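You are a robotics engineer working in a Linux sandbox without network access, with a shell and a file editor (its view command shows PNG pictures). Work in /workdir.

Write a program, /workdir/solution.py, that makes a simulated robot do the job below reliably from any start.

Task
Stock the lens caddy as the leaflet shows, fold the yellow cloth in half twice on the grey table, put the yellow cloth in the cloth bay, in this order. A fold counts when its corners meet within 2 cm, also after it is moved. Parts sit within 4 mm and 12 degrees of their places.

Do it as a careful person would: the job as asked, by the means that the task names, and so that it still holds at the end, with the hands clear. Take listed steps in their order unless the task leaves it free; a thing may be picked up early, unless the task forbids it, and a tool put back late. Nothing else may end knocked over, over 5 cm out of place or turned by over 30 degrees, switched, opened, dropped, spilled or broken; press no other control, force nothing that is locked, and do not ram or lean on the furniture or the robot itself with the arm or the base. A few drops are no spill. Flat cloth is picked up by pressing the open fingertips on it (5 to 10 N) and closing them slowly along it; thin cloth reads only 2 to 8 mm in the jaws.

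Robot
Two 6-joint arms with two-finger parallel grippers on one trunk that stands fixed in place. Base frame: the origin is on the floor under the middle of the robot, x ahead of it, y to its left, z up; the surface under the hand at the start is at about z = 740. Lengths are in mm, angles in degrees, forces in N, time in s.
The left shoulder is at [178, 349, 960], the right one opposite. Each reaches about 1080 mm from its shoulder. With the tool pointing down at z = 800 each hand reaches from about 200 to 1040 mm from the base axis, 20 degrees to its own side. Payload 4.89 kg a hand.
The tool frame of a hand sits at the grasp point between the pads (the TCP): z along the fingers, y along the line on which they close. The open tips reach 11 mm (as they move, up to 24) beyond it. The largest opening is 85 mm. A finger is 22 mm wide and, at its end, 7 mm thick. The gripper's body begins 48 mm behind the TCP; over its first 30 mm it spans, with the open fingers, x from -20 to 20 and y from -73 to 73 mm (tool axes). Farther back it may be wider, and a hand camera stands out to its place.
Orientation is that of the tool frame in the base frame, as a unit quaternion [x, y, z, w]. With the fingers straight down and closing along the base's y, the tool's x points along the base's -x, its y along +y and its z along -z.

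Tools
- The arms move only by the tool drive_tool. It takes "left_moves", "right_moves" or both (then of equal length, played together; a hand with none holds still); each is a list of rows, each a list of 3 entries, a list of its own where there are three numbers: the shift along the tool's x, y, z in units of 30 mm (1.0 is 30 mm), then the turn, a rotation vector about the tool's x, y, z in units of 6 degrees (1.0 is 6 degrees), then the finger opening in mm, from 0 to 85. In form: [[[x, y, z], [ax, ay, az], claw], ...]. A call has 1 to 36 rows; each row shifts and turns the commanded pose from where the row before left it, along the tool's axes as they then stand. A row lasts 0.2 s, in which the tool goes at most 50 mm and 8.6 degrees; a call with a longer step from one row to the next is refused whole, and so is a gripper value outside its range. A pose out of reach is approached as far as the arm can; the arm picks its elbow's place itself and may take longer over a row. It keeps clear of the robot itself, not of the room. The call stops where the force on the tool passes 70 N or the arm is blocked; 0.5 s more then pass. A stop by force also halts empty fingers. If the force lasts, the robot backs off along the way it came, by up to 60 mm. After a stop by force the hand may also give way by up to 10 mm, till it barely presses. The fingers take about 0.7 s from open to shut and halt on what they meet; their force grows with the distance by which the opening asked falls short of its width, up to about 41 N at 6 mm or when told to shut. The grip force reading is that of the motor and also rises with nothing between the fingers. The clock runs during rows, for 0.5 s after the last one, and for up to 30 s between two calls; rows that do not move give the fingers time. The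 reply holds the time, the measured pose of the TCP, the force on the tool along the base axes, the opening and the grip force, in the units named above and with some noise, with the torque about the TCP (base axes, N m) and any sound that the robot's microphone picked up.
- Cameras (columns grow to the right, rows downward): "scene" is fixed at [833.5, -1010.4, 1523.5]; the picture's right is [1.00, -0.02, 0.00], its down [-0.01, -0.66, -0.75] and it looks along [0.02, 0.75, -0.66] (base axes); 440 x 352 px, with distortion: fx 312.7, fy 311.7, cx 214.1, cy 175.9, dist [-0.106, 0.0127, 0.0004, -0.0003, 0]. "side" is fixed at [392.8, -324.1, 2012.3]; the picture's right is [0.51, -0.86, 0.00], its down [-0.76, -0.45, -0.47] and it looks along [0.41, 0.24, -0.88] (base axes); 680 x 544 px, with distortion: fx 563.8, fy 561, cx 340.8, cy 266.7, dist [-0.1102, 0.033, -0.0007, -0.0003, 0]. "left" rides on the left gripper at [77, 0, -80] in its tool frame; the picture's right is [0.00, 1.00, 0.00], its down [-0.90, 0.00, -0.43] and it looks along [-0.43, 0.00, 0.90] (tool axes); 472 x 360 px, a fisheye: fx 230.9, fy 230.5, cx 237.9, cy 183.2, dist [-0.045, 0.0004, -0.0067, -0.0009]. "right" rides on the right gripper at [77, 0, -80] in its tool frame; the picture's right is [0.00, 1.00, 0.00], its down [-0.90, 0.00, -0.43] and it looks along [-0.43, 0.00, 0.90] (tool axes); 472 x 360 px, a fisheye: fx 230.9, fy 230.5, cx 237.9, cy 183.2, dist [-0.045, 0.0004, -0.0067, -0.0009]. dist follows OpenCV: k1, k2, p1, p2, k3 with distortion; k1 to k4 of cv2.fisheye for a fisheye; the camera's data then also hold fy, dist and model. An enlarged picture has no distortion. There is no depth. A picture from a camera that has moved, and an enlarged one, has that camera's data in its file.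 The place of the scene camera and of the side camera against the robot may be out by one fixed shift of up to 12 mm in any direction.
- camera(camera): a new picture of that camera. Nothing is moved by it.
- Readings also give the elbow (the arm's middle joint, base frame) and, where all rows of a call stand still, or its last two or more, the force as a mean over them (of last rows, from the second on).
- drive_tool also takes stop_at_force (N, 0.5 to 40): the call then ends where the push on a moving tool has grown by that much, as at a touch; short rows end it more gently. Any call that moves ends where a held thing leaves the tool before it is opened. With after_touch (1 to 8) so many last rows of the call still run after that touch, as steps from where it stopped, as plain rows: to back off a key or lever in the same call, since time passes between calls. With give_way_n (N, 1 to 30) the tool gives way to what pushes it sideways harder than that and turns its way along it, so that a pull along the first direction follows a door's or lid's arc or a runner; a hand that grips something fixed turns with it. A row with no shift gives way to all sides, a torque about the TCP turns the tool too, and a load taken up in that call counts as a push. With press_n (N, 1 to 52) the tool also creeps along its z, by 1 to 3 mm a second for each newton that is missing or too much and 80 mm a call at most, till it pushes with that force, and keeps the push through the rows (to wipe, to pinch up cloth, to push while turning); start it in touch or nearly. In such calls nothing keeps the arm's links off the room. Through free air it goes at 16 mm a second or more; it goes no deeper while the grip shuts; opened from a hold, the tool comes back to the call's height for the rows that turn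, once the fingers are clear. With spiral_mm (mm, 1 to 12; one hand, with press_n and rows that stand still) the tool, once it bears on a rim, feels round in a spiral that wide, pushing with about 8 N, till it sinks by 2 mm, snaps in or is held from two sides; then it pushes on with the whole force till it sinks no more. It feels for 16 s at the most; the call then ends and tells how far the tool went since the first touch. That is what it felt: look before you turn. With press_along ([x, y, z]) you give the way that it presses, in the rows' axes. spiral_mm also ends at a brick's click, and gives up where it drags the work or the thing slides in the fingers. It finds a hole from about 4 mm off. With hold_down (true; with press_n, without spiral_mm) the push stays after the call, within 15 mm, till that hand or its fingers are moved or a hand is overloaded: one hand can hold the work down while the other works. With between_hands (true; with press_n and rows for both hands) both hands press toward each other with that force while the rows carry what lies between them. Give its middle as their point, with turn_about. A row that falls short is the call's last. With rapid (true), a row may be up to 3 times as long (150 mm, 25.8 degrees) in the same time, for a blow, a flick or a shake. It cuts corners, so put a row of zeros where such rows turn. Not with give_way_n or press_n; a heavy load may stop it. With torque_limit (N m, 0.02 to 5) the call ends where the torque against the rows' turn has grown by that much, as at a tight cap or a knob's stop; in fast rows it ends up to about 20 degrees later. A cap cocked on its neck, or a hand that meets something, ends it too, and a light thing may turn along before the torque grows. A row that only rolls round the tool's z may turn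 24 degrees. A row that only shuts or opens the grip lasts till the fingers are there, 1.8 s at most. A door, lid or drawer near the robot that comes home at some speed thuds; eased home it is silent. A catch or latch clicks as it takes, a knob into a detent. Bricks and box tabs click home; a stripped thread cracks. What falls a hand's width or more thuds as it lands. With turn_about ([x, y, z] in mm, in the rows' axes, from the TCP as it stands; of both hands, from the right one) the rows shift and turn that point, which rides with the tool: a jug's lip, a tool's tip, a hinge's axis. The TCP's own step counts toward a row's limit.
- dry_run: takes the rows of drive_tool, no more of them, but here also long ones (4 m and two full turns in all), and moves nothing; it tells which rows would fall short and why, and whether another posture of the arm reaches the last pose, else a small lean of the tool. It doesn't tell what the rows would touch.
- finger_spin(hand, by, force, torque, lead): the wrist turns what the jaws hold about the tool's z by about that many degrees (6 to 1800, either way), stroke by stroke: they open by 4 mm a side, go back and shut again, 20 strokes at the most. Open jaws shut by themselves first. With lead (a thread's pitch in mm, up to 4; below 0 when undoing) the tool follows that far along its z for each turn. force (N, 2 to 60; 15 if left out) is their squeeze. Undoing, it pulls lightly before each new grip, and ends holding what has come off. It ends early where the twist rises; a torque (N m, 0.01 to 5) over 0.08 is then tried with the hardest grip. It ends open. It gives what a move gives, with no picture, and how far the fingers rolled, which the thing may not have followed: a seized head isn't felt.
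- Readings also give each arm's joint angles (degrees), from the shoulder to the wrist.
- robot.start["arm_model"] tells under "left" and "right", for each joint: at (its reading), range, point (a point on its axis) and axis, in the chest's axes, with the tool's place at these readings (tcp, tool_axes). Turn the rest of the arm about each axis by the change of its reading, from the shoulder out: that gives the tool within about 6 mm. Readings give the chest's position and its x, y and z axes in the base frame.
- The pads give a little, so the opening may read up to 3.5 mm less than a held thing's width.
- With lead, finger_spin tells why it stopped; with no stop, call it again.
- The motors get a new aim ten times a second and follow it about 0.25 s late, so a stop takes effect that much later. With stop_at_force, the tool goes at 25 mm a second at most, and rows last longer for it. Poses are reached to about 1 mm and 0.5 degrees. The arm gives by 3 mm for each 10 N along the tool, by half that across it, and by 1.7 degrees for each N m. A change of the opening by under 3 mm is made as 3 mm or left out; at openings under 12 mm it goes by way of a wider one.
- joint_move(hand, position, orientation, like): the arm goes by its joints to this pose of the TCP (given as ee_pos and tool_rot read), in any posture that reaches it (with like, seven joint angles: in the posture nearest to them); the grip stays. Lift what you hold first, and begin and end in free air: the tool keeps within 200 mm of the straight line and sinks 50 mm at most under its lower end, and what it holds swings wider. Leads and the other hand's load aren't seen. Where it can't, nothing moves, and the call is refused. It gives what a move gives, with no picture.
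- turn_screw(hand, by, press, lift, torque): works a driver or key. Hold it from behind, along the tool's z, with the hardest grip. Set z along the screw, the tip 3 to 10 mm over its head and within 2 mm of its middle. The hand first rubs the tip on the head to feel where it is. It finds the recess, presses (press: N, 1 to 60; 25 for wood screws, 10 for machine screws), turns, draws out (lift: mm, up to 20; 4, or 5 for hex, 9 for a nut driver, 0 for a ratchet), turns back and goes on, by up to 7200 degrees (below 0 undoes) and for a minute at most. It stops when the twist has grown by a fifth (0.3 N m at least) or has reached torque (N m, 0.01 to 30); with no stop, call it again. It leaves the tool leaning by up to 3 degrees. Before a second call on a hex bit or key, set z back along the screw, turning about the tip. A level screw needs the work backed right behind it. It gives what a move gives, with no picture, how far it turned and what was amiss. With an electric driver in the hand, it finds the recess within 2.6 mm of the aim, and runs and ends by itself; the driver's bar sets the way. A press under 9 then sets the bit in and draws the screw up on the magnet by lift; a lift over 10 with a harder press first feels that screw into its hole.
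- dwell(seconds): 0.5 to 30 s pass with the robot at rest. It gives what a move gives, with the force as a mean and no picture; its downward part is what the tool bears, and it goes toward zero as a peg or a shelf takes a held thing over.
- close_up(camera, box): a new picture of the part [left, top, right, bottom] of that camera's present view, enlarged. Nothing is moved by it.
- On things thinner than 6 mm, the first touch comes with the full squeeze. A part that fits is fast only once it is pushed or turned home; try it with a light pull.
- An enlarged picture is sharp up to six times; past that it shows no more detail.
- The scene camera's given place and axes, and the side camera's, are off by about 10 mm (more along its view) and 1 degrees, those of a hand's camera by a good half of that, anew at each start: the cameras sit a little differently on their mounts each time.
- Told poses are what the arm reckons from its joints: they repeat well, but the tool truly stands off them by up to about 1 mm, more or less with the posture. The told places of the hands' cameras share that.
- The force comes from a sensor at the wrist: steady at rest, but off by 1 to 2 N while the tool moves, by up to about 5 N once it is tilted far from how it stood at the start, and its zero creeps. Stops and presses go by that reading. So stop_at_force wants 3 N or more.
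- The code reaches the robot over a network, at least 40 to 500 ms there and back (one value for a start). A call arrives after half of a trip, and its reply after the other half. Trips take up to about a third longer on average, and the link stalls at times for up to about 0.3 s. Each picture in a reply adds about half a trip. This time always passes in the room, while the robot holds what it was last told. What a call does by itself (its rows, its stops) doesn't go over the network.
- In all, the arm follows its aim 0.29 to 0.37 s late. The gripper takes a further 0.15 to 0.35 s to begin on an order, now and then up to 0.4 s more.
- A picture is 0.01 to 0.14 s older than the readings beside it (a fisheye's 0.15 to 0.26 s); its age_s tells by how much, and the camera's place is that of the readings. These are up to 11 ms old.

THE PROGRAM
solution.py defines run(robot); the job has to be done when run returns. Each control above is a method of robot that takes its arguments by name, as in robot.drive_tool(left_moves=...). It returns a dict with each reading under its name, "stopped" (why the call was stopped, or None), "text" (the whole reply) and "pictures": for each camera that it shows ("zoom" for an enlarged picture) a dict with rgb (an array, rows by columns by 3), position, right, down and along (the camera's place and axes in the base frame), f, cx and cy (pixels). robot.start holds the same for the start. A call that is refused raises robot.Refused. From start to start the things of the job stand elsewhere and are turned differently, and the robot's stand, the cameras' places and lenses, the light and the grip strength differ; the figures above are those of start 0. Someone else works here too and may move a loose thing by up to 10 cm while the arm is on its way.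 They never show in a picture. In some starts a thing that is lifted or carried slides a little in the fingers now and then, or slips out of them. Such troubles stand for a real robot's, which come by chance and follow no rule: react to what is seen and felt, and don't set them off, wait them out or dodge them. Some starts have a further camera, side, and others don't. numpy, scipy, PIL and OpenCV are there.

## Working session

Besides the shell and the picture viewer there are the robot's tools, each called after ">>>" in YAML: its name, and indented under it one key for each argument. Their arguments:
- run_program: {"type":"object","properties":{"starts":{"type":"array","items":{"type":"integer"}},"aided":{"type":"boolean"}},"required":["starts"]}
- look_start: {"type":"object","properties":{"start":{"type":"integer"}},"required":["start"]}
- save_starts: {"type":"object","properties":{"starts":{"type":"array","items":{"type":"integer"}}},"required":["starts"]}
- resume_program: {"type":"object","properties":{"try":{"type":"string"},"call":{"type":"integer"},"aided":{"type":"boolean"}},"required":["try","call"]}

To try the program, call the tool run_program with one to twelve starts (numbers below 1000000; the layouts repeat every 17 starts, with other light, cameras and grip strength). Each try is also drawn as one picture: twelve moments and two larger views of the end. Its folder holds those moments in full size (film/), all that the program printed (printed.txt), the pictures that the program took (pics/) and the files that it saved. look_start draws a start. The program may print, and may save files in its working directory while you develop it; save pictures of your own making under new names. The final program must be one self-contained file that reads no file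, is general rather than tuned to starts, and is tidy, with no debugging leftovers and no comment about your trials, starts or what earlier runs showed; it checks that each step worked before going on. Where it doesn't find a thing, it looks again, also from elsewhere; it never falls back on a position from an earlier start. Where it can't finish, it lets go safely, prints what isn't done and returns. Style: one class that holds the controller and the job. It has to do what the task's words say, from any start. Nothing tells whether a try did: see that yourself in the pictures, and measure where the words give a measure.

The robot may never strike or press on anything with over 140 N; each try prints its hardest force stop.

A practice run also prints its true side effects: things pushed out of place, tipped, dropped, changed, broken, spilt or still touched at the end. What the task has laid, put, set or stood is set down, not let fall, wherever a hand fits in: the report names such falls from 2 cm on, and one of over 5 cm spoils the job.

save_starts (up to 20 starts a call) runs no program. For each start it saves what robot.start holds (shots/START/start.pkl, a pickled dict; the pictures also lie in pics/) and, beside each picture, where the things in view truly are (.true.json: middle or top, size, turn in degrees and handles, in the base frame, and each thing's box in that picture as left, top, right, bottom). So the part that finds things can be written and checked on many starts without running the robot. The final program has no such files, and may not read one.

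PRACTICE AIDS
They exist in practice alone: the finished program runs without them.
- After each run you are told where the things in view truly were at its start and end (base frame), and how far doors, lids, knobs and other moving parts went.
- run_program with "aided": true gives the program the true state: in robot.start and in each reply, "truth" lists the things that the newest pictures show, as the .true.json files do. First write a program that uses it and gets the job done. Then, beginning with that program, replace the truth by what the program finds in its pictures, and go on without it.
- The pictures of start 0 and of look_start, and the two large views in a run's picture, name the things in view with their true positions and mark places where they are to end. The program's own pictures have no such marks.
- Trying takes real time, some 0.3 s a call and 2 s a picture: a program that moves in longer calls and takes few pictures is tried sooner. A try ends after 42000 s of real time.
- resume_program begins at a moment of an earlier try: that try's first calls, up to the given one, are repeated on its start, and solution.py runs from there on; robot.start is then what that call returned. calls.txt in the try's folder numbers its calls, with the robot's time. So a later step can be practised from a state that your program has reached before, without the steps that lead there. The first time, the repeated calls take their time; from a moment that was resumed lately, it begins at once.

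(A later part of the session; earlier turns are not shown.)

```bash
cd /workdir && cat src/55_arms* src/60_cloth_see* src/65_cloth_hands*
```

```text
    # -------------------------------------------------------- both arms at once

    def limbs(self, hand, pose):
        """Balls, as x, y, z and radius, that fill a hand and its arm at a pose."""
        rotation = self.attitude(pose)
        along = rotation.apply(UP)
        wrist = pose[:3] - WRIST_BACK * along
        aside = self.turn(self.bearing(hand, wrist)).apply([0.0, 1.0, 0.0])
        link = wrist - WRIST_AHEAD * self.unit(np.cross(along, aside))
        forearm = link + SIDE[hand] * WRIST_ASIDE * aside
        back = self.shoulder[hand] - forearm
        rise = self.unit(np.cross(aside, back)) * np.sqrt(max(0.0, ARM_SPAN ** 2 - back @ back))
        elbow, inboard = forearm + 0.47 * back + 0.5 * rise, -SIDE[hand] * WRIST_ASIDE * aside
        balls = [np.c_[pose[:3] + rotation.apply(HAND_BALLS[:, :3]), HAND_BALLS[:, 3]]]
        for start, end, radius in ((wrist + 60 * along, wrist - 15 * along, 58), (link, forearm, 58),
                                   (forearm, elbow, 52), (elbow, elbow + inboard, 66),
                                   (elbow + inboard, self.shoulder[hand] + inboard, 60)):
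            balls.append(np.c_[np.linspace(start, end, 7), np.full(7, radius)])
        return np.vstack(balls)

    @staticmethod
    def apart(some, others):
        """The least distance between two sets of balls."""
        distances = np.linalg.norm(some[:, None, :3] - others[:, :3], axis=-1)
        return (distances - some[:, None, 3] - others[:, 3]).min(initial=1000.0)

    def tips_at(self, place, yaw, pitch=0.0, roll=0.0):
        """The pose that has the shut fingers' tips at a place."""
        pose = np.array([0, 0, 0, yaw, pitch, roll], float)
        pose[:3] = place - self.attitude(pose).apply(self.tip_length(0) * UP)
        return pose

    def tips(self, hand):
        pose = self.pose(hand)
        return pose[:3] + self.attitude(pose).apply(self.tip_length(0) * UP)

    def allowed(self, hand, options, rises):
        """Of the options, each a cost and a pose, those that clear the room at these rises; the cheapest first."""
        for cost, pose in sorted(options, key=lambda option: option[0]):
            if all(self.fits(hand, self.raised(pose, rise), 5, PINCH) for rise in rises):
                balls = self.limbs(hand, pose)
                if self.apart(balls, self.clutter) > 2 and (balls[2:, 2] - balls[2:, 3]).min() > TABLE_Z:
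                    yield cost, pose, balls

    def easiest(self, options, rises=(0,)):
        """The least cost at which each hand takes one of its options clear of the other, and the poses."""
        streams = [self.allowed(hand, options[hand], rises) for hand in options]
        found = [[] for _ in options]
        for count in (1, 8, 60):
            found = [some + list(islice(stream, count)) for some, stream in zip(found, streams)]
            for choice in sorted(product(*found), key=lambda choice: sum(option[0] for option in choice)):
                if len(choice) < 2 or self.apart(choice[0][2], choice[1][2]) > ARM_GAP:
                    return sum(option[0] for option in choice), {hand: one[1] for hand, one in zip(options, choice)}
        return np.inf, None

    # ---------------------------------------------------------- seeing the cloth

    def cloth_mask(self, picture, pixels, least):
        """Which of a grid of pixels show the largest yellow patch; None if it has fewer than so many."""
        yellow = self.sample(self.coloured(picture, "yellow"), pixels) > 0.5
        patches = ndimage.label(ndimage.binary_opening(ndimage.binary_closing(yellow, iterations=2)))[0]
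        sizes = np.bincount(patches.ravel(), minlength=2)[1:]
        if sizes.max() < least:
            return None
        mask = ndimage.binary_fill_holes(patches == 1 + sizes.argmax())
        tone = self.sample(picture["tone"], pixels)
        tint = 1 - tone[..., 2] / np.maximum(tone[..., 0], 0.05)
        mask = (ndimage.binary_erosion(mask, iterations=3)
                | ndimage.binary_dilation(mask, iterations=2) & (tint > 0.62 * np.median(tint[mask])))
        return ndimage.gaussian_filter(mask.astype(float), 1.0) > 0.5

    def trace(self, picture, middle):
        """The cloth as a picture shows it from above, mapped at 1 mm to the pixel round a place; or None.

        depth is the distance from its outline, positive inside, and rough how much it is creased.
        """
        grid = self.plane(middle - 280, middle + 280, 1.0, middle[2])
        pixels = self.project(picture, grid)
        tone = self.sample(picture["tone"], pixels)
        mask = self.cloth_mask(picture, pixels, 0.07 * CLOTH ** 2)
        if mask is None:
            return None
        outline = max(cv2.findContours(mask.astype(np.uint8), cv2.RETR_EXTERNAL, cv2.CHAIN_APPROX_NONE)[0], key=len)
        outline = ndimage.gaussian_filter1d(outline[:, 0, ::-1].astype(float), 1.5, axis=0, mode="wrap")
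        run = np.cumsum(np.linalg.norm(outline - np.roll(outline, 1, 0), axis=1))
        outline = np.stack([np.interp(np.arange(0, run[-1], 1.0), run, axis, period=run[-1]) for axis in outline.T], -1)
        depth = ndimage.distance_transform_edt(mask) - ndimage.distance_transform_edt(~mask)
        shade = np.log(tone[..., :2].mean(-1) + 0.05)
        rough = ndimage.gaussian_gradient_magnitude(shade, 2.0) * (depth > 5)
        shown = ndimage.binary_erosion(self.sample(picture["open"], pixels) > 0.99)
        return dict(origin=grid[0, 0, :2], depth=depth, rough=rough, outline=outline + grid[0, 0, :2],
                    middle=grid[mask].mean(0), area=mask.sum() / CLOTH ** 2, whole=shown[depth > -4].all(), tone=tone)

    def mapped(self, cloth, key, points):
        """The values of one of the cloth's maps at these points."""
        return self.sample(cloth[key], (np.asarray(points)[..., :2] - cloth["origin"])[..., ::-1], -300.0)

    def vertices(self, cloth):
        """The outline's corners. Each has its place, angle, two straight sides and how clean a corner it is."""
        outline = cloth["outline"]
        ahead, behind = (self.unit(np.roll(outline, shift, 0) - outline) for shift in (-22, 22))
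        angles = np.degrees(np.arccos(np.clip(np.sum(ahead * behind, -1), -1, 1)))
        angles[self.mapped(cloth, "depth", outline + 11 * (ahead + behind)) < 0] = 180
        found = []
        for index in np.flatnonzero((angles == ndimage.minimum_filter1d(angles, 41, mode="wrap")) & (angles < 145)):
            place, ways, ends = outline[index], [], []
            for way in (1, -1):
                side = np.roll(outline, -index, 0)[::way][4:int(1.1 * CLOTH)]
                ways.append(self.unit(side[30:50].mean(0) - side[:12].mean(0)))
                lengths = [length for length in range(10, len(side), 3)
                           if self.bow(side[:length]) < 2.5 + 0.035 * length]
                ends.append(side[max(lengths, default=10)])
            angle = np.degrees(np.arccos(ways[0] @ ways[1]))
            patch = self.plane((6, 6), (56, 56), 2.0, 0)[..., :2].reshape(-1, 2)
            rough = np.percentile(self.mapped(cloth, "rough", place + patch[patch.sum(1) < 70] @ ways), 95)
            runs = np.linalg.norm(ends - place, axis=1)
            clean = np.exp(-((angle - 90) / 24) ** 2 - (rough / 0.022) ** 2) * min(1.0, runs.min() / 60)
            found.append(dict(place=place, angle=angle, ways=ways, ends=ends, runs=runs, clean=clean, rough=rough))
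        return found

    def bow(self, line):
        """How far a line of points strays from the chord between its ends."""
        along = self.unit(line[-1] - line[0])
        return np.abs((line - line[0]) @ [-along[1], along[0]]).max()

    def see_cloth(self, near):
        """Looks down on the cloth near a place till it is wholly in view; returns its map, or None."""
        for hand, distance in (("right", 370), ("right", 370), ("right", 450), ("left", 450)):
            middle = np.r_[near[:2], self.ground(near) + 2]
            pose = self.viewpoint(hand, middle, distance, 0)
            if pose is None:
                continue
            self.park(OTHER[hand])
            self.opening[hand] = 85.0
            self.travel(hand, pose, rest=2)
            picture = self.look(hand)
            cloth = self.trace(picture, middle)
            if cloth is not None and cloth["whole"]:
                picture = self.look(hand, np.c_[cloth["outline"], np.full(len(cloth["outline"]), middle[2])][::10, None] + 25 * AROUND)
                cloth = self.trace(picture, cloth["middle"])
                self.keep("cloth", dict(p=picture, t=self.truth("yellow cloth")))
            if cloth is not None and cloth["whole"]:
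                return cloth
            near = near if cloth is None else cloth["middle"]
        return None

    def leeway(self, points):
        """How far these points lie inside the free part of the table."""
        return self.sample(self.free, (points[..., :2] - self.table[0] + 200)[..., ::-1] / 4, -200.0)

    def map_room(self, taken, heights):
        """Maps the free part of the table and fills what stands on it with balls."""
        grid = self.plane(self.table[0] - 200, self.table[1] + 200, 4.0, TABLE_Z)
        local = self.caddy[1].inv().apply(grid.reshape(-1, 3) - self.caddy[0]).reshape(grid.shape)
        caddy = (np.abs(local[..., :2]) - CADDY_HALF).max(-1)
        on = ((grid[..., :2] > self.table[0]) & (grid[..., :2] < self.table[1])).all(-1)
        free = on & (caddy > 0) & ~taken(grid)
        self.free = 4 * (ndimage.distance_transform_edt(free) - ndimage.distance_transform_edt(~free))
        walls = grid[(np.abs(caddy + 2) < 2)][::3] + (CADDY_TOP - 5) * UP
        balls = [np.c_[walls, np.full(len(walls), 5.0)]]
        for name, (foot, rotation) in self.parts.items():
            radius = PARTS[name]["hole"][2]
            axis = np.linspace(radius, self.height(name) - radius / 2, 5)[:, None] * rotation.apply(UP)
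            balls.append(np.c_[foot + axis, np.full(5, radius + 2)])
        coarse = grid[::6, ::6]
        places = coarse[taken(coarse)]
        for share in (0.3, 0.65, 1.0):
            balls.append(np.c_[places + (share * heights(places) - 14)[:, None] * UP, np.full(len(places), 18.0)])
        self.clutter = np.vstack(balls)

    # -------------------------------------------------------- handling the cloth

    def pinch_options(self, place, yaw, opening, cost=0.0):
        """Costs and poses at which the open fingertips stand on both sides of a place, at any pitch."""
        options = []
        for pitch in range(-40, 41, 8):
            pose = np.array([0, 0, 0, yaw, pitch, 0], float)
            touch = [np.clip(pitch / 2, -7, 7), 0, self.tip_length(opening) + 1.5]
            pose[:3] = np.r_[place[:2], TABLE_Z] - self.attitude(pose).apply(touch)
            options.append((cost + abs(pitch) / 6 + pitch ** 2 / 150, pose))
        return options

    def ridge_options(self, hand, place, inward, opening):
        """Pinches that raise a ridge along a way into the cloth, with the camera outside it if that can be."""
        yaws = self.wrap(self.heading(inward) + np.array([0, 180]), self.bearing(hand, place))
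        return [option for yaw, cost in zip(yaws, (0, 12)) for option in self.pinch_options(place, yaw, opening, cost)]

    def corner_options(self, hand, cloth, place, outward):
        """Pinches, at every yaw, that have both fingertips on the cloth as near to a place as can be."""
        spots = self.plane(place - 60, place + 60, 2.0, 0).reshape(-1, 3)
        spots = spots[self.mapped(cloth, "depth", spots) > 9]
        options = []
        for yaw in self.bearing(hand, place) + np.arange(-135, 136, 15):
            pads = self.turn(yaw).apply([[0, PINCH / 2 + 3, 0], [0, -PINCH / 2 - 3, 0]])
            fit = spots[self.mapped(cloth, "depth", spots[:, None] + pads).min(1) > 4]
            if len(fit):
                distances = np.linalg.norm(fit[:, :2] - place, axis=1)
                askew = abs(self.wrap(yaw + 180 - self.heading(outward)))
                options += self.pinch_options(fit[distances.argmin()], yaw, PINCH, distances.min() / 2 + askew / 25)
        return options

    def unshifted(self, hand, cloth):
        """Whether a hand's camera shows the cloth where it was mapped."""
        picture = self.look(hand)
        grid = self.plane(self.tips(hand) - 90, self.tips(hand) + 90, 3.0, TABLE_Z + 3)
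        yellow, shown = self.share([picture], [self.coloured(picture, "yellow")], grid)
        depth = self.mapped(cloth, "depth", grid)
        inside, outside = (shown > 0) & (depth > 8), (shown > 0) & (depth < -14)
        wrong = np.sum(inside & (yellow < 0.5)) + np.sum(outside & (yellow > 0.5))
        self.note("unshifted", hand, wrong, inside.sum(), picture=picture if wrong > 20 else None)
        return wrong < 40 + 0.12 * inside.sum()

    def outside(self, hand, pose, middle, rise):
        """The pose raised, and drawn away from the middle between the hands as far as there is room."""
        away = np.r_[(pose[:2] - middle[:2]) / max(50.0, np.linalg.norm(pose[:2] - middle[:2])), 0, 0, 0, 0]
        options = [(-by, self.raised(pose, rise) + by * away) for by in (40, 20)]
        return next(self.allowed(hand, options, (0,)), (0, self.raised(pose, rise)))[1]

    def pinch(self, cloth, poses, heading, opening, slides):
        """Pinches the cloth up with one hand or both, to draw it off along a heading; tells whether they hold it.

        While its jaws shut, each hand goes along its slide by half as much as they do.
        """
        across = self.turn(heading).apply([0, 1, 0])
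        middle = np.mean([pose[:3] for pose in poses.values()], 0)
        for hand in HANDS[::-1]:
            if hand not in poses:
                self.park(hand)
        for hand in sorted(poses, reverse=True):
            self.opening[hand] = opening
            self.travel(hand, self.outside(hand, poses[hand], middle, HOVER))
        if not self.sweep_to({hand: [self.raised(pose, 45)] for hand, pose in poses.items()}, step=25.0, rest=2):
            return False
        if not all(self.unshifted(hand, cloth) for hand in poses):
            return False
        self.move({hand: [self.raised(pose, 20)] for hand, pose in poses.items()}, step=15.0)
        self.move({hand: [self.raised(pose, 2)] for hand, pose in poses.items()}, step=5.0, stop_at_force=5)
        self.facing = heading
        self.pinched = {hand: dict(side=np.sign((pose[:3] - middle) @ across), twist=pose[3] - heading, pitch=pose[4],
                                   opening=opening, slide=self.turn(-pose[3]).apply(np.r_[slides[hand], 0]))
                        for hand, pose in poses.items()}
        self.gather(np.r_[opening, opening, np.arange(opening - 5, 0, -5), 0, 0, 0], press_n=7)
        self.note("pinched", *[x for hand in poses for x in (hand, self.pose(hand), self.pose(hand)[:3] - poses[hand][:3], self.width(hand))])
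        self.move({hand: [self.raised(self.pose(hand), 15)] for hand in poses}, step=8.0)
        return self.holds_cloth()

    def gather(self, openings, share=1.0, **options):
        """Takes the jaws through these openings with their tips pressed on the cloth.

        With a share of 1 the inner fingertips stand still meanwhile, with -1 the outer ones.
        """
        rows = {}
        for hand, grip in self.pinched.items():
            pose = self.pose(hand)
            way = self.attitude(pose).inv().apply(self.turn(pose[3]).apply(grip["slide"]))
            changes = np.diff(openings, prepend=self.opening[hand])
            rows[hand] = [[(-share * way * change / 60).tolist(), [0, 0, 0], float(opening)]
                          for opening, change in zip(openings, changes)]
            self.opening[hand] = float(openings[-1])
        self.drive(rows, **options)

    def holds_cloth(self):
        return all(self.width(hand) > 0.6 for hand in self.pinched)

    def sweep_to(self, ways, **options):
        """Moves the hands together; tells whether they got there."""
        stopped = self.move(ways, **options)
        short = max(np.linalg.norm(self.pose(hand)[:3] - way[-1][:3]) for hand, way in ways.items())
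        if short > 10: self.note("SHORT", short, *[x for hand, way in ways.items() for x in (self.pose(hand), way[-1])], self.now["text"][:200])
        return not stopped and short < 10

    def hold(self):
        """The middle between the pinching fingertips, and their span."""
        tips = np.array([self.tips(hand) for hand in self.pinched])
        return tips.mean(0), np.linalg.norm(tips[0] - tips[-1])

    def stance(self, middle, heading, span):
        """The cost and the poses, leaning as little as they may, of holding the cloth in this way."""
        options = {}
        for hand, grip in self.pinched.items():
            place = middle + self.turn(heading).apply([0, grip["side"] * span / 2, 0])
            wanted = heading + grip["twist"]
            yaw = np.clip(wanted, *(self.bearing(hand, place) + np.array([-145, 145])))
            options[hand] = [(np.hypot(pitch - grip["pitch"], 1.5 * roll) / 3 + abs(wanted - yaw),
                              self.tips_at(place, yaw, pitch, roll))
                             for pitch, roll in LEANS if not roll or place[2] > TABLE_Z + 35]
        return self.easiest(options)

    def bring(self, *stations, **options):
        """Carries the pinched cloth through stations of middle, heading and span; tells whether it got there."""
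        middle, span = self.hold()
        last, ways = np.r_[middle, self.facing, span], []
        for station in (np.r_[station] for station in stations):
            count = 1 + int(max(abs(station[3] - last[3]) / 25, np.linalg.norm(station[:3] - last[:3]) / 170))
            ways += [self.stance(at[:3], *at[3:])[1] for at in np.linspace(last, station, count + 1)[1:]]
            last = station
        if None in ways:
            self.note("NO STANCE", stations)
            return False
        self.facing = last[3]
        return self.sweep_to({hand: [way[hand] for way in ways] for hand in self.pinched}, **options) and self.holds_cloth()

    def stretch(self, most):
        """Draws the hands apart till the cloth between them is taut, and eases off a little."""
        middle, span = self.hold()
        poses = self.stance(middle, self.facing, most)[1]
        if poses is not None:
            self.move({hand: [pose] for hand, pose in poses.items()}, step=2.5, stop_at_force=3.5)
        middle, span = self.hold()
        self.note("stretched", span, self.now["left_force"], self.now["right_force"], self.width("left"), self.width("right"))
        return self.holds_cloth() and self.bring((middle, self.facing, span - 8), step=10.0, rest=2)

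    def plan_lay(self, footprint, path, span, awkward):
        """The stations along which the hanging cloth is laid on a free part of the table, or None.

        The footprint and the path, as steps ahead and up, are given from where the hands' middle
        ends, with x along their heading; awkward rates each heading.
        """
        ends = self.plane(self.table[0], self.table[1], 12.0, TABLE_Z).reshape(-1, 3)
        plans = []
        for heading in range(-180, 180, 15):
            heading = self.wrap(heading, self.facing)
            turn = self.turn(heading)
            room = self.leeway(ends[:, None] + turn.apply(footprint)).min(1)
            reach = np.linalg.norm(ends + turn.apply(footprint.mean(0)) - WORKPLACE, axis=1)
            costs = 2 * np.maximum(0, 25 - room) + reach / 10 + awkward(heading)
            plans.append((costs.min(), ends[costs.argmin()], heading))
        best = np.inf, None
        for cost, end, heading in sorted(plans, key=lambda plan: plan[0])[:10]:
            way = self.turn(heading).apply([1, 0, 0])
            stations = [(end + ahead * way + up * UP, heading, span) for ahead, up in path]
            if cost < best[0]:
                cost += sum(self.stance(*station)[0] for station in (stations[0], stations[-1])) / 2
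                best = min(best, (cost, stations), key=lambda plan: plan[0])
        self.note("lay plan", best[0], best[1] and best[1][-1])
        return best[1]

    def lay(self, footprint, awkward):
        """Lays the hanging cloth out by drawing it along the table; tells whether that went as planned."""
        path = [(-CLOTH - DRAG, CLOTH + 20), (-DRAG - 20, 35), (0, 14)]
        stations = self.plan_lay(footprint, path, self.hold()[1], awkward)
        return (stations is not None and self.bring(stations[0], step=30.0, rest=6)
                and self.bring(*stations[1:], step=22.0, rest=2))

    def unpinch(self, spread=True, floor=TABLE_Z):
        """Sets the pinched cloth down, lowering it first if it still hangs, and lifts the hands off it.

        To spread it, the fingertips press on it while they part, and come off it gently, as it is stretched then.
        """
        middle, span = self.hold()
        if middle[2] > floor + 30:
            places = self.plane(self.table[0], self.table[1], 20.0, TABLE_Z).reshape(-1, 3)
            place = places[np.argmax(np.minimum(self.leeway(places), 150) - np.linalg.norm(places - WORKPLACE, axis=1) / 5)]
            self.note("LOWERING", middle, place)
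            self.bring((np.r_[place[:2], middle[2]], self.facing, span), step=25.0)
            self.bring((place + 18 * UP, self.facing, span), step=25.0)
        middle, hands = self.hold()[0], list(self.pinched)
        self.move({hand: [self.raised(self.pose(hand), floor + 4 - self.tips(hand)[2])] for hand in hands},
                  step=5.0, stop_at_force=4)
        self.cl("touch")
        if spread:
            opening = min(85, self.pinched[hands[0]]["opening"] + 15)
            self.gather(np.r_[0, 0, 0, np.linspace(12, opening, int(opening / 5)), opening, opening], press_n=6)
            self.move({hand: [self.raised(self.pose(hand), 4)] for hand in hands}, step=0.6)
        else:
            self.move({hand: [self.raised(self.pose(hand), 2)] for hand in hands})
            self.gather(np.r_[12, 12, 18, 24, 24, 24], -1.0)
        self.note("released at", *[self.pose(h) for h in hands]); self.cl("opened")
        self.pinched = {}
        self.move({hand: [self.raised(self.pose(hand), 35)] for hand in hands}, step=10.0)
        self.move({hand: [self.outside(hand, self.pose(hand), middle, HOVER - 35)] for hand in hands}, step=25.0)
```

```bash
cd /workdir && cat src/70_fold* src/dev.py cx.py e8.py b.sh at.sh
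```

```text
    # ------------------------------------------------- spreading and folding it

    @staticmethod
    def footprint(*corners):
        """Points all over a shape that is symmetric about the x axis, from the corners of one half."""
        return np.array([[x, share * y, 0] for first, second in zip(corners, corners[1:])
                         for x, y in np.linspace(first, second, 6) for share in np.linspace(-1, 1, 7)])

    def holds_on(self, cloth, trusted):
        """Places by which the cloth could be taken up, one or two each, with how true a corner each is; the best first."""
        corners = self.vertices(cloth)
        for corner in corners:
            place = corner["place"]
            diagonal = max(np.linalg.norm(other["place"] - place) for other in corners) > 1.27 * CLOTH
            known = [0.85 * trust for where, trust in trusted if np.linalg.norm(where[:2] - place) < 50 and corner["angle"] < 115]
            corner["trust"] = max(corner["clean"], 0.8 * diagonal * (corner["angle"] < 105), *known)
        holds = [(0.3 + 0.5 * corner["trust"] - abs(corner["angle"] - 80) / 400, [(corner["place"], corner["trust"])])
                 for corner in corners]
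        pairs = [[(one["place"], one["trust"]), (other["place"], other["trust"])] for one, other in combinations(corners, 2)]
        pairs += [[(corner["place"], corner["trust"]), (end, 0.0)] for corner in corners for end in corner["ends"]]
        for (first, trust), (second, more) in pairs:
            span = np.linalg.norm(first - second)
            straight = np.abs(self.mapped(cloth, "depth", np.linspace(first, second, 20))).max() < 16
            if 135 < span < 1.14 * CLOTH:
                holds.append((0.4 * (trust + more) + (0.42 if straight else 0.2) * min(1.0, span / (CLOTH - 15)),
                              [(first, trust), (second, more)]))
        self.note("corners", *[(c["place"].round().tolist(), int(c["angle"]), round(float(c["clean"]), 1), round(float(c["trust"]), 1)) for c in corners])
        return sorted(holds, key=lambda hold: -hold[0])

    def plan_hold(self, cloth, places):
        """The cost of pinching these places, the poses, the heading that the cloth trails, and each hand's place."""
        middle = np.mean(places, 0)
        way = self.unit(middle - cloth["middle"][:2])
        if len(places) == 1:
            choices = [{"right": places[0]}, {"left": places[0]}]
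        else:
            line = self.unit(places[0] - places[1])
            way = way - (way @ line) * line
            choices = [dict(zip(HANDS, order)) for order in (places, places[::-1])
                       if (order[0] - order[1]) @ [0, 1] > -0.3 * np.linalg.norm(order[0] - order[1])]
        plans = []
        for choice in choices:
            options = {hand: self.corner_options(hand, cloth, place, place - middle if len(places) > 1 else way)
                       for hand, place in choice.items()}
            cost, poses = self.easiest(options, (0, HOVER))
            if len(choice) > 1:
                cost += abs(self.wrap(self.heading(choice["left"] - choice["right"]) - 100)) / 4
            plans.append((cost + 30 * ("right" not in choice), poses, self.heading(way), choice))
        return min(plans, key=lambda plan: plan[0])

    def off_line(self, heading, wanted):
        """How far the line from the right hand to the left would be from a wanted one, at this heading."""
        return abs(heading + self.wrap(90 * self.pinched["left"]["side"] + self.facing, 90) - self.facing - wanted)

    def shake_out(self, cloth, trusted):
        """Takes the cloth up by its best corners and lays it out anew. Returns where it then has corners."""
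        best, poses = -np.inf, None
        for value, hold in self.holds_on(cloth, trusted):
            if value > best + 0.02:
                cost, *plan = self.plan_hold(cloth, [place for place, _ in hold])
                self.note("hold", value, cost, *[x for h in hold for x in (h[0].round(), float(h[1]))])
                if value - cost / 400 > best:
                    best, (poses, heading, places) = value - cost / 400, plan
                    trusts = {hand: trust for hand in places for place, trust in hold if place is places[hand]}
        if poses is None:
            raise self.Unfinished("the cloth lies out of reach")
        laid = False
        if self.pinch(cloth, poses, heading):
            middle, span = self.hold()
            over = np.r_[(middle[:2] + cloth["middle"][:2]) / 2, TABLE_Z + 1.2 * CLOTH]
            if len(poses) == 1:
                laid = (self.bring((over, heading, 0), step=30.0)
                        and self.lay(self.footprint((25, 20), (-225, 85), (-330, 25)),
                                     lambda heading: abs(self.wrap(heading + 90)) / 3))
            else:
                square = min(heading + np.arange(-180, 181, 5), key=lambda heading: self.off_line(heading, 90))
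                laid = (self.bring((over - 100 * UP, heading, span), (over, square, span), step=30.0, rest=3)
                        and self.stretch(1.3 * CLOTH)
                        and self.lay(self.footprint((25, 130), (-235, 130), (-290, 20)),
                                     lambda heading: self.off_line(heading, 90) / 3))
        trusted = [(self.tips(hand) + self.turn(self.facing).apply([12, 12 * side, 0]), trusts[hand])
                   for hand, (side, _) in self.pinched.items() if laid]
        near = self.hold()[0] - self.turn(self.facing).apply([130 * laid, 0, 0]) if self.pinched else cloth["middle"]
        if self.pinched:
            self.unpinch()
        return near, trusted

    def rectangle(self, cloth):
        """The middle, the half sides as vectors and the filled share of the least rectangle round the cloth."""
        corners = cv2.boxPoints(cv2.minAreaRect(cloth["outline"].astype(np.float32))).astype(float)
        sides = sorted([(corners[1] - corners[0]) / 2, (corners[2] - corners[1]) / 2], key=np.linalg.norm)
        return corners.mean(0), sides, cloth["area"] * CLOTH ** 2 / (4 * np.prod(np.linalg.norm(sides, axis=1)))

    def plan_edge(self, corners, back, grip):
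        """The cost, poses and slides of taking an edge by its two corners; back is the way from it into the cloth."""
        plans = []
        for left, right in (corners, corners[::-1]):
            line = self.unit(left - right)
            options, slides = {}, {}
            for hand, corner in zip(HANDS, (left, right)):
                axes = np.array([back, -SIDE[hand] * line])
                place, ridge, slides[hand] = (np.array(grip[key]) @ axes for key in ("place", "ridge", "slide"))
                options[hand] = self.ridge_options(hand, corner + place, ridge, grip["opening"])
            cost, poses = self.easiest(options, (0, HOVER)) if line[1] > -0.3 else (np.inf, None)
            plans.append((cost + abs(self.wrap(self.heading(line) - 90)) / 6, poses, slides))
        return min(plans, key=lambda plan: plan[0])

    def free_corners(self, beyond):
        """The corners of the cloth on the table, at least so far ahead of the hands, from right to left; or None."""
        turn, corners = self.turn(self.facing), []
        for hand in sorted(self.pinched, key=lambda hand: self.pinched[hand]["side"]):
            local = self.plane((beyond, -70), (220, 90), 1.0, 0) * [1, self.pinched[hand]["side"], 1]
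            grid = np.r_[self.tips(hand)[:2], TABLE_Z + 2] + turn.apply(local.reshape(-1, 3)).reshape(local.shape)
            picture = self.look(hand)
            mask = self.cloth_mask(picture, self.project(picture, grid), 300)
            if mask is None:
                return None
            ahead, aside = np.nonzero(mask)
            far = ahead + aside >= (ahead + aside).max() - 2
            corners.append(grid[ahead[far], aside[far], :2].mean(0))
            self.note("free", picture=picture, marks=np.r_[corners[-1], TABLE_Z + 2])
        self.dev_free(corners)
        return np.array(corners)

    def over_corners(self, corners, ear, span, *steps):
        """Stations at these steps ahead and up from where the held corners would lie on these."""
        heading = self.wrap(self.heading(corners[1] - corners[0]) - 90, self.facing)
        way = self.turn(heading).apply([1, 0, 0])
        return [(np.r_[corners.mean(0), TABLE_Z + up] + (ahead - ear) * way, heading, span) for ahead, up in steps]

    def fold(self, cloth, edges, grip, lines):
        """Folds the cloth in half. Returns the place near which it then lies.

        It is lifted by the corners of one of the edges, its free half is laid out on the table,
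        and the held corners are brought forward onto the free ones.
        """
        plans = [(*self.plan_edge(corners, back, grip), corners, back) for corners, back in edges]
        cost, poses, slides, corners, back = min(plans, key=lambda plan: plan[0])
        self.note("fold plan", [p[0] for p in plans], *(poses or {}).values())
        near = cloth["middle"]
        if poses is not None and self.pinch(cloth, poses, self.heading(-back), grip["opening"], slides):
            middle, span = self.hold()
            gathered = grip["opening"] * grip["slide"][0]
            ear, half = grip["place"][0] - gathered / 2, (CLOTH - gathered) / 2
            arm, side = half - ear, np.linalg.norm(corners[0] - corners[1]) / 2 + 5
            path = [(half + 65, half + arm + 15), (half + 25, half + arm - 10), (15, arm + 12), (-20, arm + 5), (0.25 * arm, 0.95 * arm), (arm, 14)]
            stations = self.plan_lay(self.footprint((ear + 30, side), (ear - 0.6 * CLOTH, side)),
                                     [(ahead - arm, up) for ahead, up in path], span,
                                     lambda heading: min(self.off_line(heading, line) for line in lines) / 3)
            peel = [(middle + np.r_[aback * back, up], self.facing, span) for aback, up in ((100, 130), (130, half + arm + 10))]
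            self.cl("taken")
            if stations is not None and self.bring(*peel, stations[0], step=28.0, rest=8) and self.dev_hang() and self.bring(*stations[1:5], step=16.0, rest=2):
                free = self.free_corners(35)
                self.note("target", self.over_corners(free, ear, span, (0, 14)), "planned", stations[-1], np.linalg.norm(free[1] - free[0]))
                self.bring(*self.over_corners(free, ear, span, (-0.25 * arm, 0.65 * arm), (6, 26)), step=12.0, rest=2)
                free = self.free_corners(-25)
                self.bring(*self.over_corners(free, ear, span, (5, 19), (0, 10)), step=6.0)
                self.cl("placed"); self.note("tips", self.tips("left"), self.tips("right"))
        if self.pinched:
            near = self.hold()[0] - self.turn(self.facing).apply([50, 0, 0])
            self.save(); self.unpinch(grip["release"])
        return near

    # DEV ONLY
    logf = None
    count = 0
    def note(self, *a, picture=None, shape=None, body=None, image=None, marks=None):
        import time
        if Job.logf is None:
            Job.logf = open("log.txt", "w"); Job.t0 = time.time()
        def f(x):
            if isinstance(x, (float, np.floating)): return "%.2f" % x
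            if isinstance(x, np.ndarray): return str(np.round(x.astype(float), 1).tolist()).replace(" ", "")
            return str(x)
        tag = ""
        if picture is not None or image is not None:
            Job.count += 1; tag = "n%03d" % Job.count
            im = image if image is not None else picture["rgb"].copy()
            im = np.ascontiguousarray(im)
            if shape is not None and body is not None:
                pts, _, _ = shape(picture, body)
                for u in self.project(picture, body[0] + body[1].apply(pts)):
                    if np.abs(u).max() < 5000: cv2.circle(im, (int(u[0] * 16), int(u[1] * 16)), 10, (255, 0, 255), -1, cv2.LINE_AA, 4)
            if marks is not None:
                for u in self.project(picture, np.asarray(marks, float).reshape(-1, 3)):
                    if np.abs(u).max() < 5000: cv2.circle(im, (int(u[0]), int(u[1])), 3, (255, 0, 0), 1)
            cv2.imwrite(tag + "_" + str(a[0]).replace(" ", "_")[:20] + ".jpg", im[..., ::-1], [1, 92])
        print("%5.0f %6.1f c%d" % (time.time() - Job.t0, self.now["time_s"], getattr(self.robot, "calls", 0)), tag, *map(f, a), file=Job.logf, flush=True)
    def keep(self, name, data):
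        import pickle
        def slim(x):
            if isinstance(x, dict): return {k: slim(v) for k, v in x.items() if k not in ("tone", "hsv", "open") and not isinstance(k, tuple)}
            if isinstance(x, (list, tuple)): return [slim(v) for v in x]
            return x
        Job.count += 1
        pickle.dump(slim(data), open("k%03d_%s.pkl" % (Job.count, name), "wb"))
    def truth(self, name):
        return getattr(self.robot, "seen", {}).get(name)


class Counted:
    def __init__(s, r):
        s.r, s.calls, s.start, s.Refused, s.seen = r, 0, r.start, r.Refused, {}
        s.take(r.start)
    def take(s, out):
        for t in out.get("truth") or []: s.seen[t["name"]] = t
    def __getattr__(s, k):
        def call(**kw):
            s.calls += 1; out = getattr(s.r, k)(**kw); s.take(out); return out
        return call



def _cl(s, tag=''):
    c = s.truth('yellow cloth')
    if not c: return None
    q = np.array(c['own_corners'])
    s.note('CL', tag, q.astype(int).tolist(), c['top_z'], c['lies_open'], 'sides', np.linalg.norm(q - np.roll(q, 1, 0), axis=1).round(), 'diag', np.linalg.norm(q[:2] - q[2:], axis=1).round())
    return q
def _shot(s, tag, centre, size=420, cams=('scene', 'side')):
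    for cam in cams:
        c = s.robot.start['pictures'].get(cam)
        if c is None: continue
        c = s.mounted(c, np.zeros(6)); u = s.project(c, np.array(centre, float)); k = size / 2 * c['f'] / np.linalg.norm(centre - c['eye'])
        H, W = c['rgb'].shape[:2]
        try: r = s.robot.close_up(camera=cam, box=[int(max(0, u[0] - k)), int(max(0, u[1] - k)), int(min(W, u[0] + k)), int(min(H, u[1] + k))])
        except s.robot.Refused: continue
        s.note(tag + '_' + cam, image=r['pictures']['zoom']['rgb'])
def _hang(s): s.cl('hang'); s.note('widths', s.width('left'), s.width('right')); s.shot('hang', s.hold()[0] - 100 * UP, 380, ('scene',)); return True
Job.cl, Job.shot, Job.dev_hang, Job.dev_laid = _cl, _shot, _hang, lambda s: s.cl('laid')
def _setup(s):
    tb = s.truth('grey table'); tc = np.array(tb.get('top', tb.get('centre')))[:2]
    s.table = np.array([tc - [242, 585], tc + [242, 585]]); cd = s.truth('lens caddy')
    s.caddy = np.r_[cd['centre'][:2], TABLE_Z], s.turn(cd['yaw'])
    s.parts = {n: (np.r_[s.truth(n)['centre'][:2], TABLE_Z], Rotation.identity()) for n in PARTS if s.truth(n)}
    def taken(g):
        t = (g[..., 0] > tc[0] + 47) & (g[..., 1] < tc[1] - 160) & (g[..., 0] < tc[0] + 242) & (g[..., 1] > tc[1] - 585)
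        return t
    s.map_room(taken, lambda p: np.minimum(265, (p[:, 0] - tc[0] - 40) * 1.5))
    g = s.plane(s.table[0] - 200, s.table[1] + 200, 4.0, TABLE_Z)
    for n, (f, _) in s.parts.items(): s.free = np.minimum(s.free, np.linalg.norm(g - f, axis=-1) - PARTS[n]['hole'][2] - 10)
Job.dev_setup = _setup
def _tq(s): return np.array(s.truth('yellow cloth')['own_corners'], float)
def _shake(s, way, amp, n, rows=1):
    out = {}
    for h in s.pinched:
        d = s.attitude(s.pose(h)).inv().apply(np.array(way, float) * amp) / 30
        row = lambda k: [(k * d / rows).tolist(), [0, 0, 0], 0.0]
        out[h] = [row(.5)] * rows + ([row(-1)] * rows + [row(1)] * rows) * n + [row(-.5)] * rows + [row(0)] * 6
    s.drive(out, rapid=True)
def _flip(s):
    s.facing += 180; s.pinched = {h: (-side, tw - 180, p) for h, (side, tw, p) in s.pinched.items()}
def _view(s, tag):
    c = s.see_cloth(np.array(s.truth('yellow cloth')['centre'])); return c, s.cl('STATE ' + tag)
Job.tq, Job.dev_shake, Job.dev_flip, Job.view = _tq, _shake, _flip, _view
KEEP = 'pinched facing opening mount skews grey table caddy parts stocked free clutter heap'.split()
def _save(s, **more):
    s.now = s.robot.dwell(seconds=0.5)
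    import pickle
    pickle.dump({**{k: getattr(s, k) for k in KEEP}, **more}, open('state_%.1f.pkl' % s.now['time_s'], 'wb')); s.note('SAVED')
def _load(s):
    import pickle, glob
    fs = sorted(f for dt in (0, -.1, -.2, -.3, -.4, -.5, -.6, -.7, -.8, -.9, -1.0) for f in glob.glob('/workdir/runs/*_start%d/state_%.1f.pkl' % (s.S, s.robot.t0 + dt)))
    if not fs: return False
    for k, v in pickle.load(open(fs[-1], 'rb')).items(): setattr(s, k, v)
    s.note('LOADED', fs[-1]); return True
Job.save, Job.load = _save, _load
def _grab(s, hand, centre, yaw, opening, force=7, drift=0.0, rate=5, lift=35, pitch=0, roll=0):
    """drift: share of half the closing by which the hand moves along its +y"""
    s.opening[hand] = float(opening)
    pose = np.array([0, 0, 0, yaw, pitch, roll], float)
    pose[:3] = np.r_[centre[:2], TABLE_Z] - s.attitude(pose).apply([np.clip(pitch / 2, -7, 7), 0, s.tip_length(opening) + 1.5])
    s.travel(hand, s.raised(pose, 25), height=810); s.go(hand, s.raised(pose, 2), step=5.0, stop_at_force=5)
    os_ = np.r_[opening, opening, np.arange(opening - rate, 0, -rate), 0, 0, 0]
    ch = -np.diff(os_, prepend=opening); s.opening[hand] = 0.0
    s.drive({hand: [[[0, drift * c / 60, 0], [0, 0, 0], float(o)] for o, c in zip(os_, ch)]}, press_n=force)
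    w = s.width(hand); z = s.tips(hand)[2]
    s.go(hand, s.raised(s.pose(hand), lift), step=8.0, rest=1)
    return w, s.width(hand), z
def _drop(s, hand, opening, drift=0.0, force=4):
    s.go(hand, s.raised(s.pose(hand), TABLE_Z + 14 - s.tips(hand)[2]), step=10.)
    s.go(hand, s.raised(s.pose(hand), -10), step=5.0, stop_at_force=4)
    os_ = np.r_[0, 0, np.arange(12, opening + 1, 5), opening, opening]; ch = -np.diff(os_, prepend=0); s.opening[hand] = float(opening)
    s.drive({hand: [[[0, drift * c / 60, 0], [0, 0, 0], float(o)] for o, c in zip(os_, ch)]}, press_n=force)
    s.go(hand, s.raised(s.pose(hand), 35), step=12.0); s.pinched = {}
Job.grab, Job.drop = _grab, _drop

def _free(s, corners):
    q = s.cl('look'); s.note('free corners', *corners, 'err', *[(q[np.linalg.norm(q[:, :2] - c, axis=1).argmin()] - np.r_[c, 740]) for c in corners])
    s.shot('apex', s.hold()[0] - 40 * UP, 380, ('scene',))
Job.dev_free = _free
def _edges(s, cloth, both=False):
    mid, (short, long_), fill = s.rectangle(cloth); s.note('rect', mid, short, long_, fill)
    V = [c['place'] for c in s.vertices(cloth)]
    near = lambda p: min(V, key=lambda v: np.linalg.norm(v - p))
    out = []
    for sh, lo in ((short, long_), (long_, short))[:1 + both]:
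        for k in (1, -1):
            cs = np.array([near(mid + k * lo + sh), near(mid + k * lo - sh)]); far = np.array([near(mid - k * lo + sh), near(mid - k * lo - sh)])
            u = s.unit(cs[0] - cs[1]); b = np.array([-u[1], u[0]]); b *= np.sign(b @ (-k * lo))
            out.append((cs, b, far))
    return out
def _over(s, cloth, edges, grip, short=0, top=0, pick=None):
    plans = [(*s.plan_edge(c, b, grip), c, b, f) for c, b, f in edges]
    cost, poses, slides, corners, back, far = min(plans, key=lambda p: p[0]) if pick is None else plans[pick]
    s.note('plans', [p[0] for p in plans], corners, far)
    if not s.pinch(cloth, poses, s.heading(-back), grip['opening'], slides): raise s.Unfinished('pinch')
    middle, span = s.hold(); inset = (middle[:2] - corners.mean(0)) @ back; s.cl('taken'); s.note('inset', inset, span, s.width('left'), s.width('right'))
    for h in HANDS: s.note('taken', picture=s.look(h))
    s.save()
    across = s.turn(s.facing).apply([0, 1, 0])[:2]; far = sorted(far, key=lambda t: t @ across)
    heading = s.wrap(s.heading(far[1] - far[0]) - 90, s.facing); way = s.turn(heading).apply([1, 0, 0])
    end = np.r_[np.mean(far, 0), TABLE_Z + 14 + top] + (inset - short) * way
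    arm = CLOTH / 2 - inset
    st = [(middle + (end - middle) * k + np.array([0, 0, z * arm - 14]), s.facing + k * (heading - s.facing), span) for k, z in ((.2, .6), (.5, .8), (.8, .6))]
    s.bring(*st[:2], step=14.0, rest=1); s.cl('apex'); s.shot('apex', s.hold()[0] - 40 * UP, 300, ('scene',))
    s.bring(st[2], (end, heading, span), step=14.0, rest=2); s.cl('placed'); s.note('end', end, s.width('left'), s.width('right')); s.shot('placed', s.hold()[0], 300, ('scene',))
    for h in HANDS: s.note('placed', picture=s.look(h))
    s.save()
    for g in s.pinched.values(): g['slide'] = -g['slide']
    s.unpinch()
Job.dev_edges, Job.over = _edges, _over
def _adopt(s, facing, opening, slide=-1):
    s.facing = facing; way = s.turn(facing).apply([1, 0, 0]); across = s.turn(facing).apply([0, 1, 0]); mid = (s.tips('left') + s.tips('right')) / 2
    s.pinched = {h: dict(side=np.sign((s.tips(h) - mid) @ across), twist=s.pose(h)[3] - facing, pitch=s.pose(h)[4], opening=opening, slide=s.turn(-s.pose(h)[3]).apply(slide * way)) for h in HANDS}
    s.opening = {h: 0.0 for h in HANDS}
def _rel(s, tag):
    way, across = s.turn(s.facing).apply([[1, 0, 0], [0, 1, 0]]); q = s.tq() - s.dev_o
    s.note(tag, 'along', q @ way, 'across', q @ across, 'z', q[:, 2], *[x for h in HANDS for x in (h[0], np.r_[(s.tips(h) - s.dev_o) @ way, s.pose(h)[2] - 740, s.width(h)], 'F', np.array([np.array(s.now[h + '_force']) @ v for v in (way, across, UP)]), 'M %.3f' % (np.array(s.now[h + '_moment']) @ across))])
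Job.adopt, Job.rel = _adopt, _rel
def _carry(s, cloth, corner, opening=75.0, at=65, hand='left'):
    mid, sides, fill = s.rectangle(cloth); inward = s.unit(mid - corner)
    cost, poses = s.easiest({hand: s.ridge_options(hand, corner + at * inward, inward, opening)}, (0, HOVER))
    ok = s.pinch(cloth, poses, s.heading(-inward), opening, {hand: np.zeros(2)}); s.cl('taken')
    m = s.hold()[0]; off = (mid - m[:2]) @ inward
    s.bring((m + 110 * UP, s.facing, 0), step=15.0, rest=3); s.cl('lifted'); s.note('width', s.width(hand)); s.shot('lifted', s.hold()[0] - 30 * UP, 260)
    bay = s.caddy[0] + s.caddy[1].apply(BAY_MIDDLE); yaw = s.heading(s.caddy[1].apply([1, 0, 0])); plans = []
    for k in range(4):
        h = s.wrap(yaw + 45 + 90 * k, s.facing); end = bay + off * s.turn(h).apply([1, 0, 0])
        plans.append((s.stance(end + 10 * UP, h, 0)[0] + abs(h - s.facing) / 20, h, end))
    _, h, end = min(plans, key=lambda p: p[0]); way = s.turn(h).apply([1, 0, 0]); s.note('bay plans', [p[:2] for p in plans])
    s.bring((end - 25 * way + 125 * UP, h, 0), step=25.0, rest=3); s.cl('over bay'); s.shot('over', s.hold()[0] - 50 * UP, 300, ('scene',))
    s.bring((end - 25 * way + 70 * UP, h, 0), (end + 12 * UP, h, 0), step=12.0, rest=1); s.cl('in bay'); s.shot('in', s.hold()[0], 300, ('scene',)); s.save()
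    s.unpinch(True, bay[2])
Job.carry = _carry

def run(robot):
    import os, re, pickle, json, glob
    r = Counted(robot)
    m = re.search(r'start(\d+)', os.getcwd()); S = int(m.group(1)) if m else -1
    resumed = 'arm_model' not in robot.start or robot.start.get('time_s', 0) > 1
    if resumed:
        now = robot.start; r.t0 = now.get('time_s', 0)
        if S < 0:
            S = FORCE_START
        r.start = pickle.load(open('/workdir/shots/%d/start.pkl' % (S % 17), 'rb'))
        seen = {}
        for f in glob.glob('/workdir/shots/%d/pics/*.true.json' % (S % 17)):
            for t in json.load(open(f))['things']: seen[t['name']] = t
        r.seen = {**seen, **r.seen}
    s = Job(r); s.S = S; s.resumed = resumed
    if resumed:
        s.now = now if 'left_ee_pos' in now else r.dwell(seconds=0.5)
        s.opening = {h: (0.0 if s.width(h) < 12 else float(min(85, round(s.width(h))))) for h in HANDS}
    s.note('cwd', os.getcwd(), resumed, list(robot.start)[:8])
    try: main(s)
    except Job.Unfinished as e: s.note('UNFINISHED', e)
    except Exception as e:
        import traceback; s.note('CRASH', traceback.format_exc())
FORCE_START = 2
def main(s):
    s.load(); s.unshifted = lambda *a: True
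    cloth, q = s.view('1')
    s.fold(cloth, [e[:2] for e in s.dev_edges(cloth)], SCOOP, (90,))
    cloth, q = s.view('2'); s.shot('free', s.truth('yellow cloth')['centre'], 260); s.save()
    mid, (a, b), _ = s.rectangle(cloth)
    s.carry(cloth, min([mid + i * a + j * b for i in (1, -1) for j in (1, -1)], key=lambda p: np.linalg.norm(p - q.mean(0)[:2])))
    s.park('left'); s.cl('END'); s.shot('end', s.truth('yellow cloth')['centre'], 260)
#!/bin/bash
cd /workdir; cat cx.py ${1:-ex.py} > /tmp/m.py; ./build.sh /tmp/m.py
#!/bin/bash
for f in runs/$1/state_*.pkl; do t=${f##*state_}; t=${t%.pkl}; echo "$t: $(grep " $t s" runs/$1/calls.txt | tr '\n' ';')"; done
```

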